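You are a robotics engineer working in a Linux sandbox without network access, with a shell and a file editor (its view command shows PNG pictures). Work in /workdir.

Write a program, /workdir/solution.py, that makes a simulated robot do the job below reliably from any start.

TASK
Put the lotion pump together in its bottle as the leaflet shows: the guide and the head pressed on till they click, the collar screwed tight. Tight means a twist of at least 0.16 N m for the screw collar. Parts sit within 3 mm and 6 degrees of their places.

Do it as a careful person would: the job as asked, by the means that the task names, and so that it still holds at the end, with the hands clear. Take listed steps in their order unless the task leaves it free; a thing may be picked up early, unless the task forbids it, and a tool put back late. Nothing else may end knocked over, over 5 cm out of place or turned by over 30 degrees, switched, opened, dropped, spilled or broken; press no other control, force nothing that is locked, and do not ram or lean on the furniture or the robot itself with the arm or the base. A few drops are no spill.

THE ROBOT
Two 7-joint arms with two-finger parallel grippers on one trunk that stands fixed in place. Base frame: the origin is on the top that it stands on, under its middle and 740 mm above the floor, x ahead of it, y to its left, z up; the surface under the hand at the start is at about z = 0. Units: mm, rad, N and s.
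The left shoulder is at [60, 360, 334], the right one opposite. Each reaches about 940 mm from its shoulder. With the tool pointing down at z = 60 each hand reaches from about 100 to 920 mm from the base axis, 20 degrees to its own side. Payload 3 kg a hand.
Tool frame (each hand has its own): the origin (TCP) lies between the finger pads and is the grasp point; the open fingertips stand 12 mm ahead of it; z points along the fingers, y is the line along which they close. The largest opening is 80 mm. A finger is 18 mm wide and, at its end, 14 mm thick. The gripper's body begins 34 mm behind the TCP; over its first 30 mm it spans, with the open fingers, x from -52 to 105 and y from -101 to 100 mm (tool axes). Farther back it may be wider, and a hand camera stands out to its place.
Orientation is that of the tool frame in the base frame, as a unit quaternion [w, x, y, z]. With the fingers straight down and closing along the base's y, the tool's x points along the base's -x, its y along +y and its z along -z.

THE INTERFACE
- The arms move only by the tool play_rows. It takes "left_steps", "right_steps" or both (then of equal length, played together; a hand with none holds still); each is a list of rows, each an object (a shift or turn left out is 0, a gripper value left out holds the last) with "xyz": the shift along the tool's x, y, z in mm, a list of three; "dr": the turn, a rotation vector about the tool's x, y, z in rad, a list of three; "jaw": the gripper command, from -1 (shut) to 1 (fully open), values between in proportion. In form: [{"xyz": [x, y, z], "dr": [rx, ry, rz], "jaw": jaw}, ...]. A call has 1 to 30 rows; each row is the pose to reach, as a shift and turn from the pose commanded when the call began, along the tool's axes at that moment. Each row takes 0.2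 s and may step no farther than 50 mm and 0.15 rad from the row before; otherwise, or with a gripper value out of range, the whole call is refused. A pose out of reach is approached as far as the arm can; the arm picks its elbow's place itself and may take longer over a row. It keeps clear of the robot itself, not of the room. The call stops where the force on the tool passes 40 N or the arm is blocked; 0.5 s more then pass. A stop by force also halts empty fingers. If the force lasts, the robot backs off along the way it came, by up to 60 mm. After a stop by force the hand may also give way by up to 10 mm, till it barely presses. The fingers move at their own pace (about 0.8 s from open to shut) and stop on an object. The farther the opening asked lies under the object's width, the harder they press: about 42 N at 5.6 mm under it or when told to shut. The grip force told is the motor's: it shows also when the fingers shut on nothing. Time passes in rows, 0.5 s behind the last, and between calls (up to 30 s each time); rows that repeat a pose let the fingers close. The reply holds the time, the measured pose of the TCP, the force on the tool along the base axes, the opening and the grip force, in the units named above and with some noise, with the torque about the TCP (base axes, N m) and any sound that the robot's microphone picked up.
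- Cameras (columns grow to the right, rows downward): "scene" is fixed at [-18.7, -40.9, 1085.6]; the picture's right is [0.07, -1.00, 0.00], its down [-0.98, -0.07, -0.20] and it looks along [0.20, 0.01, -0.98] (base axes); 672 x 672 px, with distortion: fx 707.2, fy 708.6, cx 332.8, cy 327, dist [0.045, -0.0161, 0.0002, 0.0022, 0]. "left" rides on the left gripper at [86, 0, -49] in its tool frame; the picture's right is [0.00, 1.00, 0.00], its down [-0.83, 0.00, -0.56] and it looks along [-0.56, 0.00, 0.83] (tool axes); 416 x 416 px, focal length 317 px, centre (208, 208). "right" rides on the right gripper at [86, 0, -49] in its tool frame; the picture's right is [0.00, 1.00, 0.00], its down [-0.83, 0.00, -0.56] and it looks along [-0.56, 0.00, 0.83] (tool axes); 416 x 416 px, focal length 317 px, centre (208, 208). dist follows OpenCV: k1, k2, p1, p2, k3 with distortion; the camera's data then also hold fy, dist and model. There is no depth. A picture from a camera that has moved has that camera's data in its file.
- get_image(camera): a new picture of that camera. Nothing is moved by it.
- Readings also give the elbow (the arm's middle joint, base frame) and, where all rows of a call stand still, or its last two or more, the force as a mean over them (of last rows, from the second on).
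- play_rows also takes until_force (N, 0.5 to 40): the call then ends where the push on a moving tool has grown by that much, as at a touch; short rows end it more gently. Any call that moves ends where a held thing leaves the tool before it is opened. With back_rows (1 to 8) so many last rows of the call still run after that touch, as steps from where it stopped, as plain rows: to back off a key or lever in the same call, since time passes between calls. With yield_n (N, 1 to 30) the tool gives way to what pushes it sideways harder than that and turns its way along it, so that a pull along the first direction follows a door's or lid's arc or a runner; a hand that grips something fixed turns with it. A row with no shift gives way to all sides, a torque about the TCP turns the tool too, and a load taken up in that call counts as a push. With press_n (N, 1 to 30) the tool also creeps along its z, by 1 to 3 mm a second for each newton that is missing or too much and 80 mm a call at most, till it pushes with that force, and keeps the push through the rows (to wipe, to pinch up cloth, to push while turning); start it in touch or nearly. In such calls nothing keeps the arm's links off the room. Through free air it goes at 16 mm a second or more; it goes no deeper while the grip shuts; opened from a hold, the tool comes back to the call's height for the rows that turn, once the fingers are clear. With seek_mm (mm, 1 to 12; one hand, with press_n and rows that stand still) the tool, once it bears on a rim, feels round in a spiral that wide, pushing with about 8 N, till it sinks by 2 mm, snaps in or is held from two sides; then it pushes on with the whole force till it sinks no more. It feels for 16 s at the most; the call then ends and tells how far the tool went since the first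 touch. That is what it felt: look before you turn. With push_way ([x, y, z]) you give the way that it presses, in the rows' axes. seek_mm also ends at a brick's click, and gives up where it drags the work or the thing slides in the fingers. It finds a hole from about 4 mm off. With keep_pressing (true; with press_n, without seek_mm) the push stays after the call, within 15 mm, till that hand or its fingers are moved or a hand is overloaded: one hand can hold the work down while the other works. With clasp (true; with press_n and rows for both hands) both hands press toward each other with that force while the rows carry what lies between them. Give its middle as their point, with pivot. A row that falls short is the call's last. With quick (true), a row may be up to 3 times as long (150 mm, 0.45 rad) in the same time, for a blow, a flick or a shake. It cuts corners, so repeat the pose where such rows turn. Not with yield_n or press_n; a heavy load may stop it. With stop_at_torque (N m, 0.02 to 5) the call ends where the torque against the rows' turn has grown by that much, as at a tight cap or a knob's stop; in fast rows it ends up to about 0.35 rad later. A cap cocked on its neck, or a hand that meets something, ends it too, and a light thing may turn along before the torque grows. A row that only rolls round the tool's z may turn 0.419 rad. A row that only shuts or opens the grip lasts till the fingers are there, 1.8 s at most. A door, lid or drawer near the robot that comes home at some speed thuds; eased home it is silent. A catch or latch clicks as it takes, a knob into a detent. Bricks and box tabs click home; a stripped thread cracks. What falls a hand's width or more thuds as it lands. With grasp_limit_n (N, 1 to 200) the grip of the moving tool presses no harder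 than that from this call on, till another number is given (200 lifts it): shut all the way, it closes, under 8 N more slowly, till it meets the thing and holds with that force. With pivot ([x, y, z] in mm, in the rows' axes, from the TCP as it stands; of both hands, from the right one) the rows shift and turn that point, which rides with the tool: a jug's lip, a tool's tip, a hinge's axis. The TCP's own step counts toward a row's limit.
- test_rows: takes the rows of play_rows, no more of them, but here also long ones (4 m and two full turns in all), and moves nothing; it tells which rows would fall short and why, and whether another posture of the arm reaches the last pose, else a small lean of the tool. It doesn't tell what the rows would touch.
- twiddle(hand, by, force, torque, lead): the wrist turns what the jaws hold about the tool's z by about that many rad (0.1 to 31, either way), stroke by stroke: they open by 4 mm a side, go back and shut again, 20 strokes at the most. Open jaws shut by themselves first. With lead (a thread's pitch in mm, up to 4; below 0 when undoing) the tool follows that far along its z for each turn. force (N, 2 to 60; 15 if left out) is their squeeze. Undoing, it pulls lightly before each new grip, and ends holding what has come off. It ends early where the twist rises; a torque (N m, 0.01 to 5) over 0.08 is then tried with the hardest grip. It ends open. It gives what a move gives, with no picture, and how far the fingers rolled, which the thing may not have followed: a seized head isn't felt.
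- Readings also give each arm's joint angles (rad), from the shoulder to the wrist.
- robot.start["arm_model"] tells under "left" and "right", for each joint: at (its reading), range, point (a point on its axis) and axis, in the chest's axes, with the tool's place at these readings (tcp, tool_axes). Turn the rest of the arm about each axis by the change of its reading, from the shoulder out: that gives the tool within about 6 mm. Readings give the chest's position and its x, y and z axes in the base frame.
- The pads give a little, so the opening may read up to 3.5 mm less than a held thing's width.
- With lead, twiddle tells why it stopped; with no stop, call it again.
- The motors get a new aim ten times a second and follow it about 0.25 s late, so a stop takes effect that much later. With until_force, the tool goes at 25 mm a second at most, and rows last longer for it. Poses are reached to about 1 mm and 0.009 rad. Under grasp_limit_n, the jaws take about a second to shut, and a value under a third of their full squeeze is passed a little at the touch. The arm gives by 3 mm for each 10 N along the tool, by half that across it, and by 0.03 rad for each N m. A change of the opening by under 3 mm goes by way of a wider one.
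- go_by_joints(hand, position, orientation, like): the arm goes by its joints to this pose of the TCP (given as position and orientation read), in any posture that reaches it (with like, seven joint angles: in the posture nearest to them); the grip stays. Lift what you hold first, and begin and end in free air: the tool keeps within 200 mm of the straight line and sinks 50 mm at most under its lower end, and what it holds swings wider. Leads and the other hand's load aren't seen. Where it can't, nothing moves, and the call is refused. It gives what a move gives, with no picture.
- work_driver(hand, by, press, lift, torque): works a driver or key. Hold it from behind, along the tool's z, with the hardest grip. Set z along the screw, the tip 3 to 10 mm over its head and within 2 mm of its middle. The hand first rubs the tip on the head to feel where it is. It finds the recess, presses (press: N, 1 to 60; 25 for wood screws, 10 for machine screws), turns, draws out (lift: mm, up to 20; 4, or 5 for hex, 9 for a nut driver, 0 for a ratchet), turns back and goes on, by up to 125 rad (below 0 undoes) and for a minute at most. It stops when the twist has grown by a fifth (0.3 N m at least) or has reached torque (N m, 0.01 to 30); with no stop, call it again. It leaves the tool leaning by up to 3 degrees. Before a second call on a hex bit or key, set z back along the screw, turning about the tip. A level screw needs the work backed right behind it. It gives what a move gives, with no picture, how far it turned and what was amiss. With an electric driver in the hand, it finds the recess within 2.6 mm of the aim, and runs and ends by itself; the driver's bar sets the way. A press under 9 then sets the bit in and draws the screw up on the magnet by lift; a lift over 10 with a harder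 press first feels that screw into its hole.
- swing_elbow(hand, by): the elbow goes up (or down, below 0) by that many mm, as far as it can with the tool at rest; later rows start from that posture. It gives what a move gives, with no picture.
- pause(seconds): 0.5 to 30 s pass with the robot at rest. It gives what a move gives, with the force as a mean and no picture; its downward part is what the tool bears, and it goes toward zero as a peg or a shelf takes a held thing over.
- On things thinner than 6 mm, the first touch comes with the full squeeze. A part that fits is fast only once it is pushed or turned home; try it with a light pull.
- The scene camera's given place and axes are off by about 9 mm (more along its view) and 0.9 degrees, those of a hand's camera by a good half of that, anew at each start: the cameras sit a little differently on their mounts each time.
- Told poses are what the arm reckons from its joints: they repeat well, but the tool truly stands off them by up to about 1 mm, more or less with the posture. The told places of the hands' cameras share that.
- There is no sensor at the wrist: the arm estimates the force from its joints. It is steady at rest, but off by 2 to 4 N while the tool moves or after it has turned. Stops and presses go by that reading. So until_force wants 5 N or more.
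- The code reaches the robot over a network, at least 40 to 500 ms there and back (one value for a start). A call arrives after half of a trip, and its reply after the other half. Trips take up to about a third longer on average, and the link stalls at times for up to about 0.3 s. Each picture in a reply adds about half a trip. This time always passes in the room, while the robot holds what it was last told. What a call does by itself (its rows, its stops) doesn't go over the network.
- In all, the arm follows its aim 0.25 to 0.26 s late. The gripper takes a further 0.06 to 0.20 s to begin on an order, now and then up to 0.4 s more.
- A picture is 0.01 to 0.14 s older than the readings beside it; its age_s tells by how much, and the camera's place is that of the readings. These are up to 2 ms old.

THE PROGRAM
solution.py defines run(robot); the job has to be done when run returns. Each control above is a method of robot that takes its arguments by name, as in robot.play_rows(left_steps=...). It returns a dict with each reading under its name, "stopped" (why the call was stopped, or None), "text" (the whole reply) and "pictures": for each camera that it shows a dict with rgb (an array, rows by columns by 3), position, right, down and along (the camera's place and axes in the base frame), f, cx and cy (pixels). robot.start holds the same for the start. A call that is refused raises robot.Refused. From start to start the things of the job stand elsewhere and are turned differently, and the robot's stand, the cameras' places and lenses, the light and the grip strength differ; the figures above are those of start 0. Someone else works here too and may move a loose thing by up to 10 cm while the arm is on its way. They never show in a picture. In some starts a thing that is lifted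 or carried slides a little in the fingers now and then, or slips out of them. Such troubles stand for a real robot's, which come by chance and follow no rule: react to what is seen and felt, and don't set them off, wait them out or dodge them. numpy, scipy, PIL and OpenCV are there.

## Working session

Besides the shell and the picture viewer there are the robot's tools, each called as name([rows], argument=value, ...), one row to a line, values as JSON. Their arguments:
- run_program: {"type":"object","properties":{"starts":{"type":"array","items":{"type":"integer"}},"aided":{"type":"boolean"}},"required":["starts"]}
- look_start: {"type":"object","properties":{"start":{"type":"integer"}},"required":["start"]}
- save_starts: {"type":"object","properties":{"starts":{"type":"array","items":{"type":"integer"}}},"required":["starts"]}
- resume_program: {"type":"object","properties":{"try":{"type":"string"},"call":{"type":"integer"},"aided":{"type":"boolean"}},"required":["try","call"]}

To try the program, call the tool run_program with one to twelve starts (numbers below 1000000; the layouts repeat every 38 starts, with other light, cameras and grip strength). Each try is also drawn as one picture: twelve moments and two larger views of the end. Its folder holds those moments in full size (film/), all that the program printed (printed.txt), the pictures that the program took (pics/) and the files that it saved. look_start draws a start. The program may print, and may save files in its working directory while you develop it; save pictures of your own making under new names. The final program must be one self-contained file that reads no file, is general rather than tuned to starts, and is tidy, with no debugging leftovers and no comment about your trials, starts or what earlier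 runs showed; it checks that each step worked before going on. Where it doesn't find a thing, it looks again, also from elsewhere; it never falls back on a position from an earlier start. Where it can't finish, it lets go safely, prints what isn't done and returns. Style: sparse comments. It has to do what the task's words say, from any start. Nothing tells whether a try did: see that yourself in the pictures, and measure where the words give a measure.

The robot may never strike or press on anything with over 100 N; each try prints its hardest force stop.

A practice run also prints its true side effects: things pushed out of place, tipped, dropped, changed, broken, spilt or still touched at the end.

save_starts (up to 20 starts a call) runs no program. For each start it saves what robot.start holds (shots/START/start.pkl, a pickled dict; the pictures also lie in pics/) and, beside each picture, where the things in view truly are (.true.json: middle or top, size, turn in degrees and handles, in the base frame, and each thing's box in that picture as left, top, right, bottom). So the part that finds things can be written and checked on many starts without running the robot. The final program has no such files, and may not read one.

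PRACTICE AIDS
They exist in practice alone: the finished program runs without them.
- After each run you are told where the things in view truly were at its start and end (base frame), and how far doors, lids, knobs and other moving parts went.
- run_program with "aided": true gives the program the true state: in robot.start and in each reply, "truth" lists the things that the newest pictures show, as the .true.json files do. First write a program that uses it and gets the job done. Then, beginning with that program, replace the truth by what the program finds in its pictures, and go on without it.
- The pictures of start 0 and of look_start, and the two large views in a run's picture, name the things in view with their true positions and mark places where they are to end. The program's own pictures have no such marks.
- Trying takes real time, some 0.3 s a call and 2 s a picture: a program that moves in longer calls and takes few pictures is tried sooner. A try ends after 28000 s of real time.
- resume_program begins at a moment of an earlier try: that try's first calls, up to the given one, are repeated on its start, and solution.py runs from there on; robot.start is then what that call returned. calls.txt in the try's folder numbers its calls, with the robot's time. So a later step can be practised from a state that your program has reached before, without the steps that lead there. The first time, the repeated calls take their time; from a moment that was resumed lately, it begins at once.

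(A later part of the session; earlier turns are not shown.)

run_program(starts=[220,221,222,223,224,225,226,227,228,229])

```text
start 220: the program ran to its end; ended at 903 s after 552 calls; force stops 0; side effects: none; picture: runs/056_start220/film.png
truly, at the start (base frame, mm): bottle holder middle [315.0, 58.0, 19.0], turned -90.0 degrees; oblong lotion bottle middle [238.0, 460.0, 27.0], turned -153.0 degrees; pump barrel middle [258.0, 183.0, 43.0], turned -159.0 degrees; dip tube middle [354.0, 225.0, 12.0], turned 138.0 degrees; steel valve ball middle [316.0, -260.0, 6.0], turned -28.0 degrees; pump spring middle [142.0, 67.0, 20.0], turned 55.0 degrees; pump plunger middle [222.0, 76.0, 31.0], turned -143.0 degrees; stem guide middle [105.0, -176.0, 9.0], turned 27.0 degrees; screw collar middle [551.0, 329.0, 16.0], turned -54.0 degrees; pump head middle [224.0, -144.0, 21.0], turned 121.0 degrees; lotion pump leaflet middle [541.0, -170.0, 133.0], turned -83.0 degrees; large pump parts board middle [394.0, 344.0, 20.0], turned -128.0 degrees; small pump parts board middle [295.0, -120.0, 11.0], turned -90.0 degrees
truly, at the end (base frame, mm): bottle holder middle [315.0, 58.0, 19.0], turned -90.0 degrees; oblong lotion bottle middle [315.0, 57.0, 77.0], turned -91.0 degrees; pump barrel middle [316.0, 57.0, 117.0], turned -174.0 degrees; dip tube middle [317.0, 58.0, 56.0], turned 96.0 degrees; stem guide middle [316.0, 57.0, 161.0], turned 9.0 degrees; screw collar middle [315.0, 57.0, 139.0], turned -84.0 degrees; pump head middle [317.0, 78.0, 196.0], turned 90.0 degrees
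Setback: the bottle is no longer where it was seen.
Setback: the bottle is no longer where it was seen.
The guide clicked.
The collar bore a twist of 0.76 N m.
The head clicked.
The pump is assembled.

start 221: the program ran to its end; ended at 1007 s after 658 calls; force stops 0; side effects: none; picture: runs/056_start221/film.png
truly, at the start (base frame, mm): bottle holder middle [191.0, 85.0, 19.0], turned 70.0 degrees; oblong lotion bottle middle [505.0, 348.0, 27.0], turned -47.0 degrees; pump barrel middle [340.0, 471.0, 43.0], turned 110.0 degrees; dip tube middle [392.0, 164.0, 38.0], turned -82.0 degrees; pump spring middle [397.0, -64.0, 29.0], turned -115.0 degrees; pump plunger middle [153.0, -79.0, 8.0], turned -95.0 degrees; stem guide middle [501.0, 155.0, 9.0], turned -44.0 degrees; screw collar middle [212.0, 326.0, 20.0], turned 140.0 degrees; pump head middle [291.0, -251.0, 12.0], turned -4.0 degrees; lotion pump leaflet middle [562.0, -171.0, 133.0], turned -92.0 degrees; large pump parts board middle [305.0, 290.0, 20.0], turned -90.0 degrees
truly, at the end (base frame, mm): bottle holder middle [191.0, 86.0, 19.0], turned 68.0 degrees; oblong lotion bottle middle [192.0, 86.0, 77.0], turned 68.0 degrees; pump barrel middle [191.0, 86.0, 117.0], turned 22.0 degrees; dip tube middle [191.0, 86.0, 56.0], turned -119.0 degrees; pump plunger middle [191.0, 87.0, 165.0], turned -67.0 degrees; stem guide middle [191.0, 86.0, 161.0], turned 129.0 degrees; screw collar middle [192.0, 86.0, 139.0], turned 123.0 degrees; pump head middle [184.0, 67.0, 196.0], turned -110.0 degrees
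Setback: the spring slipped out of the fingers.
Setback: the guide slipped out of the fingers.
Setback: the guide is not in its place.
The guide clicked.
The collar bore a twist of 0.65 N m.
The head clicked.
The pump is assembled.

start 222: the program ran to its end; ended at 735 s after 462 calls; force stops 0; side effects: none; picture: runs/056_start222/film.png
truly, at the start (base frame, mm): bottle holder middle [245.0, -114.0, 19.0], turned 39.0 degrees; oblong lotion bottle middle [429.0, 118.0, 76.0], turned 20.0 degrees; pump barrel middle [260.0, 101.0, 52.0], turned -163.0 degrees; dip tube middle [415.0, 42.0, 47.0], turned -170.0 degrees; steel valve ball middle [385.0, -232.0, 15.0], turned 64.0 degrees; pump spring middle [310.0, -350.0, 29.0], turned -147.0 degrees; pump plunger middle [216.0, -280.0, 40.0], turned 144.0 degrees; stem guide middle [229.0, -367.0, 18.0], turned 0.0 degrees; screw collar middle [545.0, 15.0, 11.0], turned 27.0 degrees; pump head middle [231.0, -451.0, 12.0], turned 37.0 degrees; lotion pump leaflet middle [559.0, -381.0, 133.0], turned -81.0 degrees; small pump parts board middle [312.0, -312.0, 11.0], turned -90.0 degrees; large pump parts board middle [329.0, 106.0, 20.0], turned -90.0 degrees
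truly, at the end (base frame, mm): bottle holder middle [245.0, -114.0, 19.0], turned 38.0 degrees; oblong lotion bottle middle [245.0, -115.0, 77.0], turned 37.0 degrees; pump barrel middle [244.0, -115.0, 117.0], turned -160.0 degrees; dip tube middle [244.0, -115.0, 56.0], turned 168.0 degrees; pump plunger middle [245.0, -115.0, 165.0], turned 106.0 degrees; stem guide middle [244.0, -115.0, 161.0], turned -4.0 degrees; screw collar middle [245.0, -115.0, 139.0], turned -44.0 degrees; pump head middle [261.0, -102.0, 196.0], turned 40.0 degrees
Setback: the plunger slipped out of the fingers.
The guide clicked.
The collar bore a twist of 0.65 N m.
The head clicked.
The pump is assembled.

start 223: the program ran to its end; ended at 538 s after 303 calls; force stops 0; side effects: none; picture: runs/056_start223/film.png
truly, at the start (base frame, mm): bottle holder middle [293.0, -115.0, 19.0], turned 145.0 degrees; oblong lotion bottle middle [470.0, -8.0, 71.0], turned -48.0 degrees; pump barrel middle [388.0, 136.0, 52.0], turned 13.0 degrees; dip tube middle [400.0, 205.0, 38.0], turned 68.0 degrees; steel valve ball middle [366.0, -437.0, 6.0], turned 148.0 degrees; pump spring middle [268.0, -306.0, 29.0], turned -63.0 degrees; pump plunger middle [32.0, -125.0, 31.0], turned -7.0 degrees; stem guide middle [411.0, -308.0, 9.0], turned 11.0 degrees; screw collar middle [186.0, 87.0, 18.0], turned -121.0 degrees; pump head middle [312.0, -502.0, 12.0], turned -176.0 degrees; lotion pump leaflet middle [573.0, -371.0, 133.0], turned -101.0 degrees; large pump parts board middle [305.0, 90.0, 20.0], turned -90.0 degrees; small pump parts board middle [295.0, -320.0, 11.0], turned -90.0 degrees
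truly, at the end (base frame, mm): bottle holder middle [293.0, -115.0, 19.0], turned 145.0 degrees; oblong lotion bottle middle [293.0, -115.0, 77.0], turned -35.0 degrees; pump barrel middle [293.0, -115.0, 117.0], turned 1.0 degrees; pump plunger middle [293.0, -115.0, 165.0], turned 83.0 degrees; stem guide middle [411.0, -308.0, 9.0], turned 11.0 degrees; screw collar middle [186.0, 87.0, 18.0], turned -121.0 degrees; pump head middle [312.0, -502.0, 12.0], turned -176.0 degrees
Setback: the plunger is not in its place.
Setback: there is no place to look from.
Setback: there is no place to look from.
Setback: there is no place to look from.
Setback: there is no place to look from.
Setback: there is no place to look from.
Setback: there is no place to look from.
Setback: there is no place to look from.
Setback: there is no place to look from.
Setback: there is no place to look from.
Setback: there is no place to look from.
Setback: there is no place to look from.
Not done: fitting the plunger, fitting the guide, fitting the collar, tightening the collar, fitting the head.

start 224: the program ran to its end; ended at 658 s after 417 calls; force stops 0; side effects: none; picture: runs/056_start224/film.png
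truly, at the start (base frame, mm): bottle holder middle [296.0, -26.0, 19.0], turned 13.0 degrees; oblong lotion bottle middle [394.0, 116.0, 76.0], turned -30.0 degrees; pump barrel middle [467.0, 19.0, 43.0], turned 167.0 degrees; dip tube middle [305.0, 349.0, 38.0], turned -66.0 degrees; steel valve ball middle [250.0, -284.0, 15.0], turned -24.0 degrees; pump spring middle [39.0, -158.0, 20.0], turned -147.0 degrees; pump plunger middle [396.0, -331.0, 40.0], turned 129.0 degrees; stem guide middle [370.0, -167.0, 18.0], turned 167.0 degrees; screw collar middle [196.0, 214.0, 20.0], turned 99.0 degrees; pump head middle [238.0, -180.0, 21.0], turned 128.0 degrees; lotion pump leaflet middle [564.0, -276.0, 133.0], turned -92.0 degrees; small pump parts board middle [319.0, -240.0, 11.0], turned -101.0 degrees
truly, at the end (base frame, mm): bottle holder middle [297.0, -26.0, 19.0], turned 10.0 degrees; oblong lotion bottle middle [297.0, -26.0, 77.0], turned 9.0 degrees; pump barrel middle [296.0, -26.0, 117.0], turned 148.0 degrees; dip tube middle [296.0, -27.0, 56.0], turned -122.0 degrees; pump plunger middle [296.0, -27.0, 165.0], turned -178.0 degrees; stem guide middle [296.0, -26.0, 161.0], turned 147.0 degrees; screw collar middle [297.0, -26.0, 139.0], turned 119.0 degrees; pump head middle [276.0, -31.0, 196.0], turned -167.0 degrees
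The guide clicked.
The collar bore a twist of 0.63 N m.
The head clicked.
The pump is assembled.

start 225: the program ran to its end; ended at 785 s after 498 calls; force stops 0; side effects: none; picture: runs/056_start225/film.png
truly, at the start (base frame, mm): bottle holder middle [255.0, 41.0, 19.0], turned 81.0 degrees; oblong lotion bottle middle [49.0, 139.0, 67.0], turned 114.0 degrees; pump barrel middle [310.0, 171.0, 52.0], turned 177.0 degrees; dip tube middle [335.0, 415.0, 38.0], turned -62.0 degrees; steel valve ball middle [135.0, -190.0, 6.0], turned -4.0 degrees; pump spring middle [228.0, -253.0, 29.0], turned 12.0 degrees; pump plunger middle [166.0, -128.0, 40.0], turned 18.0 degrees; stem guide middle [240.0, -183.0, 18.0], turned -23.0 degrees; screw collar middle [445.0, 70.0, 11.0], turned 107.0 degrees; pump head middle [313.0, -204.0, 21.0], turned 137.0 degrees; lotion pump leaflet middle [517.0, -248.0, 133.0], turned -91.0 degrees
truly, at the end (base frame, mm): bottle holder middle [255.0, 43.0, 19.0], turned 77.0 degrees; oblong lotion bottle middle [255.0, 43.0, 77.0], turned -104.0 degrees; pump barrel middle [255.0, 43.0, 117.0], turned 152.0 degrees; dip tube middle [255.0, 43.0, 56.0], turned -120.0 degrees; pump plunger middle [255.0, 44.0, 165.0], turned 70.0 degrees; stem guide middle [255.0, 43.0, 161.0], turned 40.0 degrees; screw collar middle [255.0, 43.0, 139.0], turned 64.0 degrees; pump head middle [259.0, 64.0, 196.0], turned 81.0 degrees
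The guide clicked.
The collar bore a twist of 0.53 N m.
The head clicked.
The pump is assembled.

start 226: the program ran to its end; ended at 722 s after 475 calls; force stops 0; side effects: none; picture: runs/056_start226/film.png
truly, at the start (base frame, mm): bottle holder middle [260.0, -120.0, 19.0], turned -90.0 degrees; oblong lotion bottle middle [304.0, 252.0, 67.0], turned -139.0 degrees; pump barrel middle [489.0, 99.0, 16.0], turned 95.0 degrees; dip tube middle [245.0, 143.0, 47.0], turned -52.0 degrees; steel valve ball middle [464.0, -28.0, 6.0], turned 62.0 degrees; pump spring middle [164.0, -416.0, 9.0], turned 106.0 degrees; pump plunger middle [475.0, 25.0, 31.0], turned -144.0 degrees; stem guide middle [406.0, -417.0, 9.0], turned -19.0 degrees; screw collar middle [333.0, 7.0, 20.0], turned -120.0 degrees; pump head middle [75.0, -189.0, 12.0], turned -104.0 degrees; lotion pump leaflet middle [559.0, -400.0, 133.0], turned -84.0 degrees; small pump parts board middle [287.0, -333.0, 11.0], turned -92.0 degrees; large pump parts board middle [319.0, 77.0, 20.0], turned -87.0 degrees
truly, at the end (base frame, mm): bottle holder middle [260.0, -120.0, 19.0], turned -90.0 degrees; oblong lotion bottle middle [261.0, -119.0, 77.0], turned -90.0 degrees; pump barrel middle [261.0, -119.0, 117.0], turned -24.0 degrees; dip tube middle [262.0, -119.0, 56.0], turned -46.0 degrees; pump plunger middle [261.0, -118.0, 165.0], turned 149.0 degrees; stem guide middle [261.0, -119.0, 161.0], turned 26.0 degrees; screw collar middle [261.0, -119.0, 139.0], turned -145.0 degrees; pump head middle [261.0, -98.0, 196.0], turned 90.0 degrees
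The guide clicked.
The collar bore a twist of 0.45 N m.
The head clicked.
The pump is assembled.

start 227: the program ran to its end; ended at 747 s after 430 calls; force stops 0; side effects: none; picture: runs/056_start227/film.png
truly, at the start (base frame, mm): bottle holder middle [327.0, -82.0, 19.0], turned -7.0 degrees; oblong lotion bottle middle [464.0, 127.0, 72.0], turned -171.0 degrees; pump barrel middle [322.0, 193.0, 52.0], turned -67.0 degrees; dip tube middle [237.0, 225.0, 47.0], turned -38.0 degrees; steel valve ball middle [444.0, -66.0, 6.0], turned 44.0 degrees; pump spring middle [105.0, -131.0, 20.0], turned -123.0 degrees; pump plunger middle [135.0, 5.0, 31.0], turned -75.0 degrees; stem guide middle [354.0, -458.0, 9.0], turned -64.0 degrees; screw collar middle [311.0, 34.0, 16.0], turned -21.0 degrees; pump head middle [77.0, -213.0, 12.0], turned 168.0 degrees; lotion pump leaflet middle [573.0, -332.0, 133.0], turned -91.0 degrees; small pump parts board middle [295.0, -270.0, 11.0], turned -90.0 degrees; large pump parts board middle [307.0, 145.0, 20.0], turned -94.0 degrees
truly, at the end (base frame, mm): bottle holder middle [327.0, -82.0, 19.0], turned -7.0 degrees; oblong lotion bottle middle [327.0, -82.0, 77.0], turned 172.0 degrees; pump barrel middle [328.0, -82.0, 117.0], turned -124.0 degrees; dip tube middle [328.0, -82.0, 56.0], turned -90.0 degrees; pump plunger middle [328.0, -82.0, 165.0], turned -60.0 degrees; stem guide middle [328.0, -82.0, 161.0], turned -65.0 degrees; screw collar middle [327.0, -82.0, 139.0], turned -58.0 degrees; pump head middle [307.0, -79.0, 195.0], turned 173.0 degrees
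The guide clicked.
The collar bore a twist of 0.67 N m.
The head clicked.
The pump is assembled.

start 228: the program ran to its end; ended at 687 s after 468 calls; force stops 0; side effects: none; picture: runs/056_start228/film.png
truly, at the start (base frame, mm): bottle holder middle [309.0, -31.0, 19.0], turned -40.0 degrees; oblong lotion bottle middle [301.0, 110.0, 76.0], turned -169.0 degrees; pump barrel middle [182.0, 214.0, 52.0], turned 93.0 degrees; dip tube middle [312.0, 344.0, 38.0], turned 99.0 degrees; steel valve ball middle [136.0, 48.0, 6.0], turned 30.0 degrees; pump spring middle [207.0, -281.0, 29.0], turned 167.0 degrees; pump plunger middle [151.0, -223.0, 31.0], turned -21.0 degrees; stem guide middle [388.0, -299.0, 18.0], turned 179.0 degrees; screw collar middle [528.0, 164.0, 11.0], turned -147.0 degrees; pump head middle [312.0, -236.0, 21.0], turned -34.0 degrees; lotion pump leaflet middle [552.0, -275.0, 133.0], turned -85.0 degrees; small pump parts board middle [295.0, -220.0, 11.0], turned -90.0 degrees; large pump parts board middle [291.0, 192.0, 20.0], turned -88.0 degrees
truly, at the end (base frame, mm): bottle holder middle [309.0, -31.0, 19.0], turned -41.0 degrees; oblong lotion bottle middle [309.0, -31.0, 77.0], turned 138.0 degrees; pump barrel middle [309.0, -31.0, 117.0], turned -39.0 degrees; dip tube middle [308.0, -32.0, 56.0], turned 79.0 degrees; pump plunger middle [308.0, -31.0, 165.0], turned -23.0 degrees; stem guide middle [309.0, -31.0, 161.0], turned 124.0 degrees; screw collar middle [309.0, -31.0, 139.0], turned -128.0 degrees; pump head middle [325.0, -44.0, 195.0], turned -37.0 degrees
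The guide clicked.
Setback: the collar is no longer where it was seen.
The collar bore a twist of 0.51 N m.
The head clicked.
The pump is assembled.

start 229: the program ran to its end; ended at 762 s after 491 calls; force stops 0; side effects: none; picture: runs/056_start229/film.png
truly, at the start (base frame, mm): bottle holder middle [260.0, -20.0, 19.0], turned -90.0 degrees; oblong lotion bottle middle [517.0, 231.0, 27.0], turned -73.0 degrees; pump barrel middle [136.0, -40.0, 43.0], turned 75.0 degrees; dip tube middle [230.0, 199.0, 47.0], turned -74.0 degrees; steel valve ball middle [161.0, -221.0, 6.0], turned -165.0 degrees; pump spring middle [468.0, 2.0, 20.0], turned 20.0 degrees; pump plunger middle [129.0, -117.0, 31.0], turned -46.0 degrees; stem guide middle [209.0, -234.0, 18.0], turned -141.0 degrees; screw collar middle [170.0, 198.0, 17.0], turned -158.0 degrees; pump head middle [309.0, -138.0, 21.0], turned 170.0 degrees; lotion pump leaflet middle [552.0, -301.0, 133.0], turned -102.0 degrees; small pump parts board middle [295.0, -220.0, 11.0], turned -90.0 degrees; large pump parts board middle [293.0, 196.0, 20.0], turned -99.0 degrees
truly, at the end (base frame, mm): bottle holder middle [260.0, -20.0, 19.0], turned -90.0 degrees; oblong lotion bottle middle [260.0, -19.0, 77.0], turned -91.0 degrees; pump barrel middle [260.0, -19.0, 117.0], turned 91.0 degrees; dip tube middle [260.0, -19.0, 56.0], turned -29.0 degrees; pump plunger middle [260.0, -18.0, 165.0], turned -40.0 degrees; stem guide middle [260.0, -19.0, 161.0], turned -169.0 degrees; screw collar middle [260.0, -19.0, 139.0], turned -84.0 degrees; pump head middle [260.0, -39.0, 196.0], turned -90.0 degrees
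The guide clicked.
The collar bore a twist of 0.59 N m.
The head clicked.
The pump is assembled.
```

```bash
cd /workdir && ls && ls src && wc -l src/* solution.py && diff solution.py dev/final_v3.py && echo same && ls runs | tail -12 && cat runs/056_start223/printed.txt
```

```text
build.py
data
dev
pics
runs
shots
solution.py
src
start0
view
00_math.py
10_kin.py
20_solids.py
30_shapes.py
40_view.py
50_scene.py
55_calibrate.py
60_arm.py
70_rig.py
80_grasp.py
85_push.py
90_job.py
    96 src/00_math.py
    79 src/10_kin.py
    93 src/20_solids.py
   158 src/30_shapes.py
   207 src/40_view.py
   167 src/50_scene.py
    33 src/55_calibrate.py
   215 src/60_arm.py
   163 src/70_rig.py
   107 src/80_grasp.py
    66 src/85_push.py
   420 src/90_job.py
  1809 solution.py
  3613 total
same
055_start61
055_start98
056_start220
056_start221
056_start222
056_start223
056_start224
056_start225
056_start226
056_start227
056_start228
056_start229
Setback: the plunger is not in its place.
Setback: there is no place to look from.
Setback: there is no place to look from.
Setback: there is no place to look from.
Setback: there is no place to look from.
Setback: there is no place to look from.
Setback: there is no place to look from.
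Setback: there is no place to look from.
Setback: there is no place to look from.
Setback: there is no place to look from.
Setback: there is no place to look from.
Setback: there is no place to look from.
Not done: fitting the plunger, fitting the guide, fitting the collar, tightening the collar, fitting the head.
```

```bash
cd /workdir && cat src/70_rig.py
```

```text
# Looking round. A lookout is a camera place, yaw and lean for the left arm; the right arm mirrors it.

LOOKOUTS = [((330, 520, 470), 0.9, 0.62), ((450, 400, 470), 0, 0.55), ((485, 120, 470), -0.2, 0.45), ((320, 270, 450), 0.9, 0.6),
            ((290, 50, 430), -1.3, 0.55), ((140, 140, 440), -1.6, 0.75), ((200, 60, 420), -0.6, 0.95)]
UNSEEN = [box(-100, 800, -850, 850, 0, 200), box(480, 800, -850, 850, 0, 275)]
EASIEST_FIRST = FIXTURES + ('bottle', 'collar', 'head', 'tube', 'plunger', 'barrel', 'guide', 'spring', 'ball')


class Rig:
    """The robot together with what it knows of the table."""

    def __init__(self, robot):
        self.robot, self.reply, self.heard = robot, robot.start, []
        self.chance = np.random.default_rng(0)
        self.arms = [Arm(self, 'left'), Arm(self, 'right')]
        self.scene, self.leads, self.stack = Scene(), {}, ['holder']
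        self.busy, self.surveys, self.tried = None, 0, []
        self.depth, self.released = 680, False

    def call(self, name, **arguments):
        try:
            reply = getattr(self.robot, name)(**arguments)
        except self.robot.Refused as refusal:
            raise Refusal(f'{name} was refused ({refusal})') from None
        self.reply = {**self.reply, **reply}
        self.heard += [sound for sound in ('pop', 'snap') if sound in str(reply.get('heard'))]
        for arm in self.arms:
            if arm.part and (arm.opening < 4 or 'left the tool' in str(reply.get('stopped'))):
                name, arm.part = arm.part, None
                arm.aim = arm.haven = arm.T
                self.released = norm(arm.T[:2, 3] - self.scene.where['holder'][:2, 3]) < 70
                arm.grip(20)
                raise Trouble(f'the {name} slipped out of the fingers')
        return reply

    def other(self, arm):
        return self.arms[arm is self.arms[0]]

    def obstacles(self, arm, but=()):
        return ROOM + back_wall(self.depth) + self.scene.solids(but) + self.other(arm).as_solids(self.other(arm).rest)

    def wake(self):
        for arm in self.arms:
            x, y, z = arm.T[:3, 3]
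            arm.move(pose(arm.T[:3, :3], (min(x, self.depth - 90), y, max(z, 400))), 45)
        for arm in self.arms:
            arm.go(arm.rest, ROOM + back_wall(self.depth) + UNSEEN + self.other(arm).as_solids(self.other(arm).q))

    def park(self):
        if self.busy:
            self.busy.go(self.busy.rest, self.obstacles(self.busy))
            self.busy = None

    def take_up(self, arm):
        """One arm works at a time while the other waits at rest."""
        if self.busy is not arm:
            self.park()
            self.busy = arm

    def go(self, arm, q, also=()):
        self.take_up(arm)
        arm.go(q, self.obstacles(arm) + list(also))

    def look(self, arm):
        view = View(arm, self.call('get_image', camera=arm.side)['pictures'][arm.side], arm.opening)
        if arm.part:
            view.hand += placed(view.tool @ arm.held, SHAPES[arm.part].solids)
        return view

    def tour(self, arm):
        """Pictures of the table from all lookouts, which shift and sink on later tours."""
        views = []
        for place, yaw, lean in LOOKOUTS:
            stray = self.chance.uniform(-1, 1, (12, 4)) * [45, 45, 60, 0.4] - [0, 0, 40, 0]
            stray[0] *= self.surveys > 1
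            R = pointing(yaw * arm.outward + stray[:, 3], lean)
            tools = pose(R, np.multiply(place, (1, arm.outward, 1)) + stray[:, :3] - R @ CAMERA[:3, 3])
            postures, costs = arm.plan(tools[:, None], self.obstacles(arm) + UNSEEN, arm.tip, margin=15, keep=8)
            if costs.min() < np.inf:
                self.go(arm, postures[np.argmax(costs < np.inf)], UNSEEN)
                views.append(self.look(arm))
        if not self.surveys:
            arm.grip(25)
            views.append(self.look(arm))
            arm.grip(80)
        return views

    def survey(self):
        """Looks over the whole table and finds everything on it anew."""
        self.park()
        views = [view for arm in self.arms for view in self.tour(arm)]
        if not self.surveys:
            calibrate(views)
        self.surveys += 1
        before, self.scene.where = self.scene.where, {}
        for name in EASIEST_FIRST:
            if name in self.stack[1:] or name in [arm.part for arm in self.arms]:
                continue
            poses, scores = self.scene.search(name, views)
            self.scene.where[name] = standard(name, poses[0])
            self.leads[name] = varied(SHAPES[name], poses[scores >= min(scores[0], 0.5 * scores[0])], 4)
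            if name in FIXTURES:
                self.scene.where[name] = self.scene.refine(name, poses[0], views)
            if name == 'holder':
                for part in self.stack[1:]:
                    self.scene.where[part] = self.scene.where[name] @ inv(before[name]) @ before[part]
        if self.surveys == 1:
            self.depth = self.scene.far_edge(views)

    def look_from(self, R, eyes, costs, count):
        """Pictures from the cheapest camera places that differ enough in their way of looking."""
        tools, rays, views = pose(R, eyes - R @ CAMERA[:3, 3]), R @ CAMERA[:3, 2], []
        plans = [arm.plan(tools[:, None], self.obstacles(arm), arm.tip, margin=15) for arm in self.arms]
        costs = costs + np.array([cost for _, cost in plans])
        for _ in range(count):
            side, k = np.unravel_index(np.argmin(costs + [[0.4 * (arm is not self.busy)] for arm in self.arms]), costs.shape)
            if costs[side, k] == np.inf:
                raise Trouble('there is no place to look from')
            costs[:, rays @ rays[k] > 0.87] += 5
            self.go(self.arms[side], plans[side][0][k])
            views.append(self.look(self.arms[side]))
        return views

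    def look_at(self, name, T, top=False):
        shape = SHAPES[name]
        yaw, lean, extra = grid(all_round(20), (-0.45, -0.2, 1.35) if top else (-0.25, 0.05, 0.3, 0.9, 1.15), (0, 70, 150))
        R = pointing(yaw, lean)
        aim = apply(T, (shape.height - 8) * EZ) if top else shape.centre(T)
        eyes = aim - R @ CAMERA[:3, 2] * (140 + 0.8 * shape.size + extra)[:, None]
        points = apply(T, shape.corners)
        hidden = first_hit(self.scene.solids([name], above=9.5) + POST + ARM_BASES, points, eyes[:, None] - points) < 1
        return self.look_from(R, eyes, extra / 150 + 4 * hidden.mean(-1), 2)

    def inspect(self, name, T):
        """The likeness and pose of a loose part, seen from close to where it is thought to be."""
        shape = SHAPES[name]
        for _ in range(2):
            lead, views = T, self.look_at(name, T)
            poses, scores = self.scene.search(name, views, near=lead, blur=2.5)
            T = self.scene.refine(name, poses[0], views)
            if scores[0] < 0.12 or norm(shape.centre(T) - shape.centre(lead)) < 20:
                break
            self.scene.where[name] = T
        return scores[0], T

    def locate(self, name):
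        """Finds a loose part, going over the whole table again where needed; tells whether it did."""
        sure, finds = 0.17 if SHAPES[name].finish == 'shiny' else 0.3, []
        for attempt in range(name not in self.scene.where, 3):
            if attempt:
                self.survey()
            for lead in self.leads[name] if attempt else [self.scene.where[name]]:
                finds.append(self.inspect(name, lead))
                if finds[-1][0] > sure:
                    break
            score, T = max(finds, key=lambda find: find[0])
            if score > (sure / 2 if attempt else sure):
                self.scene.where[name] = standard(name, T)
                return True
        del self.scene.where[name]
        return False
```

```bash
cd /workdir && cat src/90_job.py
```

```text
def screwed(T, angle):
    """The pose T turned clockwise about the vertical through it, following a thread of 4 mm pitch."""
    return pose(about(2, -angle) @ T[:3, :3], T[:3, 3] - 2 * angle / np.pi * EZ)


def bore_signs(view, barrel):
    """How clearly a picture down the barrel shows each part in it; from 1 on there is no doubt.

    The tube is a small bright hole in a dark ring, the ball a wider disc with a blue rim, and the spring covers the ring."""
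    logs = np.log(view.rgb + 8.0)
    x, y = grid(*[np.arange(-2.5, 2.6, 0.25)] * 2)
    circles = np.multiply.outer(np.arange(14), about(2, all_round(48)) @ EX)
    pixels = view.pixel(apply(inv(view.T) @ barrel, np.c_[x, y, 0 * x + 20][:, None, None] + circles))
    rings = np.stack([map_coordinates(logs[..., k], [pixels.imag, pixels.real], order=1) for k in range(3)], -1)
    rings = rings[rings[:, :7].std(2).sum((1, 2)).argmin()].mean(1)
    light, blue = rings.mean(1), (rings - rings[-1]) @ [-1, 0, 1]
    return {'tube': (light[1] - light[4]) / 0.8, 'ball': min((light[4] - light[6]) / 0.45, blue[5] / 0.25),
            'spring': (light[9] - light[7] + 2 * blue[4]) / 1.15}


class Job(Rig):
    def __init__(self, robot):
        super().__init__(robot)
        self.stuck = self.crossed = False
        self.turned, self.pushed = 0, []
        self.steps = [(f'fitting the {name}', self.fit, name) for name in PARTS]
        self.steps.insert(-1, ('tightening the collar', self.fasten))

    def seat(self, name, height=None):
        """The pose in which a part belongs, or the one with its foot at another height."""
        part = PARTS[name]
        base = PARTS[part.onto].seat if part.onto in PARTS else 0
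        return self.scene.where[part.onto] @ shift(z=(height or part.seat) - base)

    def goals(self, name):
        """The poses at which the part is let go, and how far above them it clears the stack."""
        top = max(self.scene.where[part][2, 3] + SHAPES[part].height for part in self.stack)
        goal = self.seat(name, PARTS[name].release)
        return goal @ pose(about(2, all_round(24))), top - goal[2, 3]

    def free_places(self, name):
        middle = self.scene.where['holder'][1, 3]
        x, y = grid(np.arange(220, 561, 20), np.arange(middle - 380, min(middle + 420, 520), 20))
        places = np.c_[x, y, 0 * x]
        solids = self.scene.solids([name]) + placed(self.seat('bottle'), SHAPES['bottle'].solids) + POST + ARM_BASES
        room = np.minimum(distance(solids, places, 70 + SHAPES[name].size), distance(solids, places + 100 * EZ, 200) - 40)
        chosen = []
        for _ in range(3):
            chosen.append(places[np.argmax(room - 0.03 * np.abs(x - 420) - 0.02 * np.abs(y) - 2e-4 * (y - middle) ** 2)])
            room = room - 45 * (norm(places - chosen[-1]) < 150)
        return pose(p=chosen)

    def rest_goals(self, name, R):
        turns = pose(about(2, all_round(12)) @ R, (8 - (SHAPES[name].hull @ R[2]).min()) * EZ)
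        return (self.free_places(name)[:, None] @ turns).reshape(-1, 4, 4)

    def seize(self, name, hold):
        arm, shape, T = hold.arm, SHAPES[name], self.scene.where[name]
        self.tried.append(T @ hold.grasp)
        self.take_up(arm)
        arm.grip(hold.width + SPARE)
        self.go(arm, hold.posture)
        views = [self.look(arm)]
        self.confirm(name, views)
        if not arm.can_reach(T @ hold.grasp):
            raise Trouble(f'the arm cannot get at the {name} that way')
        if arm.move(T @ hold.grasp @ shift(*6 * hold.way), until_force=10):
            raise Trouble(f'the hand met something on its way to the {name}')
        views.append(self.look(arm))
        self.confirm(name, views[1:])
        T = self.scene.where[name] = eased(shape, fitted(shape, T, views, [1, 1, 0, 0, 0, 0]), views, [1, 1, 0.5, 0, 0, 0])
        arm.move(T @ hold.grasp, 4)
        held = squeezed(inv(arm.T) @ T)
        if not -4.5 < arm.grip(0) - hold.width < 3:
            if arm.opening < 4:
                self.scene.barren.append((name, shape.centre(T)))
            arm.grip(max(hold.width, arm.opening) + SPARE)
            raise Trouble(f'the fingers did not close on the {name}')
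        arm.part, arm.held, arm.source = name, held, self.scene.where.pop(name)
        self.stuck = False

    def pick(self, name, hold):
        self.seize(name, hold)
        hold.arm.lift(hold.lift, 4)
        hold.arm.withdraw(self.obstacles(hold.arm), hold.way)

    def confirm(self, name, views):
        shape = SHAPES[name]
        self.scene.shade(views, name)
        poses = np.array([fitted(shape, self.scene.where[name], views, [reach, reach, 0, 0, 0, 0]) for reach in (0.8, 5)])
        found, total = match(shape, poses, views, strict=1)
        seen = found[0] >= 0.12 * (total[0] - 60) or name == 'spring' and tint(shape, poses, views)[0] > 0.5
        if not seen or found[1] > 1.3 * found[0] + 15 and norm(np.diff(poses[:, :3, 3], axis=0)) > 3:
            del self.scene.where[name]
            raise Trouble(f'the {name} is no longer where it was seen')

    def hover(self, arm, ends, rise, costs=0):
        """Brings the held part over the handiest of the poses `ends` and tells which that is."""
        paths = raised(ends @ inv(arm.held), rise, rise / 2, 5)
        postures, reaching = arm.plan(paths, self.obstacles(arm), fingers(arm.opening + SPARE), keep=8)
        k = np.argmin(reaching + costs)
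        if (reaching + costs)[k] == np.inf:
            raise Trouble(f'the {arm.part} cannot be brought there as it is held')
        self.go(arm, postures[k])
        return k

    def set_down(self, arm, ends):
        """Puts the held part down at one of the poses `ends`, or else back where it was."""
        costs, ends = np.r_[misfit(arm.part, ends, None), 20], np.array([*self.scene.rested(arm.part, ends), arm.source])
        end = ends[self.hover(arm, ends, 45, costs)]
        self.check_hold(arm, [self.look(arm)])
        arm.move(shift(z=14) @ end @ inv(arm.held))
        arm.move(shift(z=-1) @ end @ inv(arm.held), 2, until_force=6)
        self.let_go(arm)

    def let_go(self, arm):
        self.scene.where[arm.part], arm.part = arm.T @ arm.held, None
        arm.grip(arm.opening + SPARE)
        arm.withdraw(self.obstacles(arm))

    def check_hold(self, arm, views):
        """Measures how the part sits between the fingers, in which it may have slid."""
        shape, views = SHAPES[arm.part], [view.from_hand() for view in views]
        if shape.finish == 'shiny':
            return
        merit = merit_of(shape, views)
        length, share = grid(np.arange(0, 18, 0.7), np.linspace(0, 1, 7))
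        downs = -unit(np.outer(share, arm.T[2, :3]) + np.outer(1 - share, arm.held[:3, :3] @ arm.source[2, :3]))
        slid = pose(p=downs * length[:, None]) @ arm.held
        spread = [2.5, 0.2, 2.5, 0.06, 0.06, 0.08] if shape.period else [2, 0.2, 2, 0.004, 0.06, 0.004]
        swung = climb(merit, slid[::8], inv(arm.held)[:3, 3], spread, 3 * 0.7 ** np.arange(7), 200)[0]
        options = np.array([eased(shape, T, views, [0.4, 0.15, 0.4, 0.004, 0.008, 0.004])
                            for T in (arm.held, slid[merit(slid, 0.5).argmax()], squeezed(swung))])
        arm.held = options[np.argmax((merit(options, 0) - [0, 10, 30]) / [1, 1.15, 1.5])]

    def find_stack(self, views):
        """Follows the holder, with all that is in it, to where the pictures show it; false if they show it gone."""
        where = self.scene.where
        for view in views:
            view.shade(view.hand + self.scene.solids(self.stack))
        shape = Shape.joined([(SHAPES[name], inv(where['holder']) @ where[name]) for name in self.stack])
        T = fitted(shape, where['holder'], views, [2, 2, 0.3, 0, 0, 0.02])
        found, total = match(shape, T[None], views, strict=1)
        if found[0] > 0.2 * total[0] + 30:
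            where.update({name: T @ inv(where['holder']) @ where[name] for name in self.stack})
        return found[0] > 0.2 * total[0] - 25

    def take_aim(self, arm):
        """Measures the held part and its target from two places beside it; false if the target is gone."""
        onto, above = PARTS[arm.part].onto, arm.T
        shape, view = SHAPES[onto], self.look(arm)
        angle, radius = grid(all_round(12), (25, 50))
        steps = pose(p=about(2, angle) @ EX * radius[:, None])
        seen = []
        for step in steps:
            view.shade(view.hand + placed(inv(step), self.scene.solids([onto], above=9.5)))
            seen.append(match(shape, inv(step) @ self.scene.where[onto][None], [view])[1][0])
        seen, views = np.where(arm.can_slide(steps @ above, self.obstacles(arm)), seen, -1), [view]
        for _ in range(2):
            if seen.max() > 0:
                step = steps[seen.argmax()]
                seen[norm(steps[:, :3, 3] - step[:3, 3]) < 55] /= 10
                arm.move(step @ above)
                views.append(self.look(arm))
        if not self.find_stack(views):
            return False
        self.scene.shade(views, onto)
        self.scene.where[onto] = eased(shape, self.scene.where[onto], views, [0.7, 0.7, 0.4, 0, 0, 0])
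        self.check_hold(arm, views)
        return True

    def feed(self, arm, goal, tries):
        """Lowers the held part into place, trying round about wherever it stops on a rim."""
        offset, ledge = ORIGIN, np.inf
        while arm.move(shift(*offset) @ goal, 1.6, until_force=6):
            left = arm.T[2, 3] - goal[2, 3]
            if left < PARTS[arm.part].slack:
                break
            if left < ledge - 3:
                ledge, others = left, [offset + about(2, 2.4 * k) @ EX * 0.65 * k ** 0.5 for k in range(1, tries)]
            if not others:
                return False
            offset = others.pop(0)
            arm.lift(3)
            arm.move(shift(*offset + (left + 4) * EZ) @ goal)
        return True

    def press(self, arm, force=22):
        """Pushes down in small steps until the part has snapped on and bears, then eases off; tells whether it clicked."""
        free = arm.read('ft_force')[2]
        for _ in range(18):
            if arm.read('ft_force')[2] - free > (9 if 'snap' in self.heard else force):
                break
            arm.lift(-1.3)
        arm.lift(arm.T[2, 3] - arm.aim[2, 3] - 0.7)
        print(f'The {arm.part} clicked.' if 'snap' in self.heard else f'The {arm.part} gave no click.')
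        return 'snap' in self.heard

    def press_head_again(self):
        hold = choose_hold(self, 'head', self.scene.where['head'][None], 0)
        if not hold:
            raise Trouble('neither hand can press the head')
        self.seize('head', hold)
        self.heard.clear()
        self.press(hold.arm, 30)
        self.released = True
        self.let_go(hold.arm)

    def insert(self, arm):
        name = arm.part
        for tries in (5, 9, 13):
            goals, rise = self.goals(name)
            k = self.hover(arm, goals, rise + 18, misfit(name, goals, self.seat(name)))
            if not self.take_aim(arm):
                self.survey()
                continue
            goal = self.goals(name)[0][k] @ inv(arm.held)
            arm.haven = shift(z=rise + 18) @ goal
            arm.move(arm.haven)
            arm.move(shift(z=min(rise + 5, 48)) @ goal, 2.5, until_force=6)
            self.heard.clear()
            fed = self.feed(arm, goal, tries)
            # A head that stops short may already cling to the stem, and lifting it would pull the plunger out.
            if name == 'head' or name == 'guide' and fed:
                fed = self.press(arm) or fed or arm.T[2, 3] - goal[2, 3] < PARTS[name].slack - 3
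            if fed:
                self.released = True
                return self.let_go(arm)
            arm.move(arm.haven, 8)
        raise Trouble(f'the {name} would not go in')

    def face_collar(self):
        """Brings a hand to the collar, slanted past the stem; gives the arm, its gripping pose and its stroke."""
        yaw, lean, sweep = grid(all_round(24), (0.85, 1, 1.15, -1.05), (1.8, 1.3, 0.8))
        turns = yaw[:, None] - sweep[:, None] * np.r_[0, np.linspace(0, 1, 7)]
        paths = pose(pointing(turns, lean[:, None]), self.seat('collar', 150)[:3, 3] + np.outer([65] + 7 * [0], EZ))
        plans = [arm.plan(paths, self.obstacles(arm, ['collar']), fingers(60), margin=3) for arm in self.arms]
        costs = np.array([cost for _, cost in plans]) + 1.5 / sweep + np.abs(lean - 0.85)
        side, k = np.unravel_index(costs.argmin(), costs.shape)
        if costs[side, k] == np.inf:
            raise Trouble('neither hand can turn the collar')
        arm = self.arms[side]
        self.take_up(arm)
        arm.grip(60)
        self.go(arm, plans[side][0][k])
        if not self.find_stack([self.look(arm)]):
            self.survey()
            raise Trouble('the bottle is no longer where it was seen')
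        return arm, pose(paths[k, 1, :3, :3], self.seat('collar', 150)[:3, 3]), sweep[k]

    def stroke(self, arm, start, angle):
        """Grips the collar, turns it and lets go; gives the twist that it bore if it resisted."""
        arm.move(start, pace=0.145)
        if abs(arm.grip(0) - 42) > 4:
            arm.grip(60)
            raise Trouble('the fingers did not close on the collar')
        stopped = arm.move(screwed(start, angle), pace=0.14 if self.turned + angle < 11.5 else 0.06,
                           stop_at_torque=0.4 if angle > 0 else 1.2)
        self.turned -= turn_of(arm.T[:3, :3] @ start[:3, :3].T)[2]
        first = last = arm.twist
        for _ in range(6 * stopped * (angle > 0)):
            if last < first + 0.4:
                arm.move(screwed(arm.aim, 0.02))
                last = arm.twist
        arm.grip(60)
        return (last - arm.twist) * stopped

    def screw(self):
        """Turns the collar until it has borne a firm twist twice, after undoing it if it had jammed on the way."""
        arm, start, sweep = self.face_collar()
        for _ in range(int(self.turned / sweep + 2) * self.crossed):
            self.stroke(arm, screwed(start, sweep), -sweep)
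        self.crossed, borne = False, 0
        for _ in range(36):
            twist = self.stroke(arm, start, sweep)
            borne += twist > 0.25
            if borne == 2:
                print(f'The collar bore a twist of {twist:.2f} N m.')
                return arm.withdraw(self.obstacles(arm))
        raise Trouble('the collar did not come tight')

    def fasten(self):
        self.screw()
        seat = self.seat('collar')
        if self.turned < 10 and self.gauge('collar', self.look_at('collar', seat, top=True), seat)[1][2, 3] > seat[2, 3] + 2:
            self.crossed = True
            raise Trouble('the collar jammed before it was down')
        self.scene.where['collar'] = seat

    def gauge(self, name, views, T):
        """The likeness and pose of a part that is thought to stand on the stack, turned like T."""
        shape = SHAPES[name]
        self.scene.shade(views, name)
        merit, options = merit_of(shape, views, strict=1), []
        for rises in ([0], np.arange(3, 70)):
            rise, yaw = grid(rises, all_round(72) if name == 'head' else 0)
            poses = pose(about(2, yaw) @ T[:3, :3], T[:3, 3] + np.outer(rise, EZ))
            options.append(fitted(shape, poses[merit(poses, 0.8).argmax()], views, [0.7, 0.7, 0.4, 0.012, 0.012, 0.03]))
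        found, total = match(shape, np.array(options), views, strict=1)
        likeness = found / (total + 60)
        k = np.argmax(likeness / [1, 1.4])
        return likeness[k], options[k]

    def verify(self, name):
        """Adds the part to the stack if it is seen to sit in its place."""
        doubt, self.stuck = 1 if self.released else 0.7, False
        self.scene.where[name] = self.seat(name, 137 if name == 'collar' else None)
        if name in ('tube', 'ball', 'spring'):
            yaw, lean, height = grid(all_round(20), (0.3, 0.6, 0.9), (130, 170))
            views = self.look_from(pointing(yaw, lean), self.seat(name, 160)[:3, 3] + np.outer(height, EZ), height / 100, 1)
            sign, off = bore_signs(views[0], self.scene.where['barrel'])[name], 0
        else:
            views = self.look_at(name, self.scene.where[name], top=True)
            likeness, T = self.gauge(name, views, self.scene.where[name])
            sign, off = likeness / 0.3, T[2, 3] - self.scene.where[name][2, 3]
        if sign < doubt and not self.find_stack(views):
            self.survey()
            raise Trouble('the holder is no longer where it was seen')
        self.released = False
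        if sign < doubt:
            del self.scene.where[name]
            raise Trouble(f'the {name} is not in its place')
        if off > (3.5 if name not in ('guide', 'head') or self.heard[-1:] == ['snap'] else 2):
            self.scene.where[name], self.stuck = T, True
            raise Trouble(f'the {name} sits too high')
        self.stack.append(name)
        self.find_stack(views)

    def fetch(self, name):
        """Gets the part into a hand that can put it in, by way of the table where needed; None if it is not found."""
        for _ in range(5):
            if not (self.stuck and name in self.scene.where or self.locate(name)):
                return None
            goals, rise = self.goals(name)
            blinding = name == 'bottle' and self.scene.where[name][2, 2] < 0.7
            if not blinding and (hold := choose_hold(self, name, goals, rise + 18, self.seat(name))):
                self.pick(name, hold)
                return hold.arm
            holds = (choose_hold(self, name, self.rest_goals(name, about(1, tilt)), 45) for tilt in (0, -np.pi / 2, np.pi / 2))
            if hold := next(filter(None, holds), None):
                self.pick(name, hold)
                self.set_down(hold.arm, hold.ends)
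            else:
                self.make_room(name)
        raise Trouble(f'no hold on the {name} lets it be put in')

    def make_room(self, name):
        """Pushes the part, or a loose thing beside it, a little way along the table."""
        push = choose_push(self, name)
        if not push:
            raise Trouble(f'there is no way to take the {name}')
        arm, thing = push.arm, push.thing
        self.tried.append(push.start)
        self.take_up(arm)
        arm.grip(0)
        self.go(arm, push.posture)
        self.confirm(name, [self.look(arm)])
        if arm.move(push.start, until_force=8):
            raise Trouble(f'the hand met something on its way to the {thing}')
        self.pushed.append(thing)
        arm.move(shift(*push.step) @ push.start, 3, until_force=18)
        self.scene.where[thing] = push.end
        arm.move(shift(*-8 * unit(push.step)) @ arm.aim)
        arm.withdraw(self.obstacles(arm))
        if thing != name:
            self.survey()

    def recover(self):
        """Gets the hands clear and empty after a step has failed."""
        if arm := self.busy:
            with suppress(Trouble):
                if arm.clearance(arm.q, self.obstacles(arm), arm.tip) < 15:
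                    arm.move(arm.haven, 10)
            with suppress(Trouble):
                arm.rise(self.obstacles(arm), 90)
        for arm in self.arms:
            if arm.part:
                self.set_down(arm, self.rest_goals(arm.part, np.eye(3)))

    def persist(self, step, *arguments):
        """Tries a step several times and tells whether it worked."""
        for attempt in range(12):
            try:
                if attempt:
                    self.recover()
                step(*arguments)
                return True
            except (Trouble, LookupError, ValueError) as trouble:
                print(f'Setback: {trouble}.')
        return False

    def fit(self, name):
        if self.stuck and name == 'head' and name in self.scene.where:
            self.press_head_again()
        elif not self.released and (arm := self.fetch(name)):
            self.insert(arm)
        self.verify(name)
        self.tried.clear()

    def leave(self):
        """Empties the hands, by lowering a part where it is if need be, and takes them clear."""
        with suppress(Trouble):
            self.recover()
        for arm in self.arms:
            if arm.part:
                arm.move(shift(z=-arm.T[2, 3]) @ arm.aim, until_force=6)
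                self.let_go(arm)
        self.park()

    def work(self):
        if self.persist(self.wake) and self.persist(self.survey):
            while self.steps and self.persist(*self.steps[0][1:]):
                self.steps.pop(0)
        self.persist(self.leave)


def run(robot):
    job = Job(robot)
    job.work()
    print(f'Not done: {", ".join(step[0] for step in job.steps)}.' if job.steps else 'The pump is assembled.')
```

```bash
cd /workdir && cat dev/p.py; ls runs/056_start223; tail -40 runs/056_start223/calls.txt | cut -c1-160; ls runs/056_start223/pics | grep png | tail -12
```

```text
# p.py run_start x,y,z,r first last [step]  : crops round a point from the pictures that show it
import sys,glob,json,cv2,numpy as np,re
d='/workdir/runs/'+sys.argv[1].replace('_','_start')
fs=sorted(glob.glob(d+'/pics/*.json'),key=lambda f:int(re.search(r'(\d+)_\w+\.json',f)[1]))[3:]
calls=[l.split() for l in open(d+'/calls.txt') if 'get_image' in l]
x,y,z,r=map(float,sys.argv[2].split(',')); lo,hi=map(float,sys.argv[3:5]); S=int(sys.argv[5]) if sys.argv[5:] else 200
ims=[]
for k,(f,c) in enumerate(zip(fs,calls)):
    if not lo<=float(c[1])<=hi: continue
    j=json.load(open(f)); im=cv2.imread(f[:-4]+'png')
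    if r:
        p=np.array([j['right'],j['down'],j['along']])@(np.array([x,y,z])-j['position'])
        u=np.array([j['cx'],j['cy']])+j['f']*p[:2]/p[2]; s=S/2/(r*j['f']/p[2])
        if p[2]<20 or np.abs(u-208).max()>215: continue
        im=cv2.warpAffine(im,np.array([[s,0,S/2-s*u[0]],[0,s,S/2-s*u[1]]]),(S,S),flags=cv2.INTER_CUBIC)
    else: im=cv2.resize(im,(S,S),interpolation=cv2.INTER_AREA)
    im=(255*(im/max(np.quantile(im,.99),30)).clip(0,1)**.7).astype(np.uint8)
    cv2.putText(im,f'{k} c{c[0]} {float(c[1]):.0f}s {f[-9]}',(3,14),0,.45,(0,255,0),1); ims.append(im)
n=1200//S; print(len(fs),len(calls),len(ims)); ims=ims[:n*n]
while len(ims)%n: ims.append(0*ims[0])
cv2.imwrite('/tmp/a.png',np.vstack([np.hstack(ims[i:i+n]) for i in range(0,len(ims),n)]))
calls.txt
film
film.png
pics
printed.txt
solution.py
264 467.8 s get_image
265 470.2 s go_by_joints
266 470.6 s get_image
267 472.9 s go_by_joints
268 475.1 s go_by_joints
269 477.1 s go_by_joints
270 477.5 s get_image
271 481.4 s go_by_joints
272 481.7 s get_image
273 484.4 s go_by_joints
274 484.7 s get_image
275 487.6 s go_by_joints
276 487.9 s get_image
277 491.7 s go_by_joints
278 492.1 s get_image
279 494.3 s go_by_joints
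280 495.5 s go_by_joints
281 495.9 s get_image
282 497.9 s go_by_joints
283 498.3 s get_image
284 511.7 s play_rows
285 513.7 s play_rows
286 515.7 s play_rows
287 517.1 s play_rows
288 518.2 s play_rows
289 519.3 s play_rows
290 520.5 s play_rows
291 521.6 s play_rows
292 522.8 s play_rows
293 523.9 s play_rows
294 525.0 s play_rows
295 526.1 s play_rows
296 527.3 s play_rows
297 528.3 s play_rows
298 529.6 s play_rows
299 530.6 s play_rows
300 531.8 s play_rows
301 532.8 s play_rows
302 535.6 s go_by_joints
303 537.4 s go_by_joints
295_left.png
297_left.png
299_left.png
301_left.png
304_left.png
308_right.png
310_right.png
312_right.png
314_right.png
316_right.png
320_right.png
322_right.png
```

```bash
cd /workdir && python3 dev/bore.py 056 220,316,57 221,191,86 222,244,-115 223,293,-115 224,296,-26 225,255,43 226,261,-119 227,328,-82 228,309,-31 229,260,-19 && cp /tmp/a.png /tmp/bore056.png; python3 dev/p.py 056_223 293,-115,170,60 380 540
```

```text
81 81 10
```

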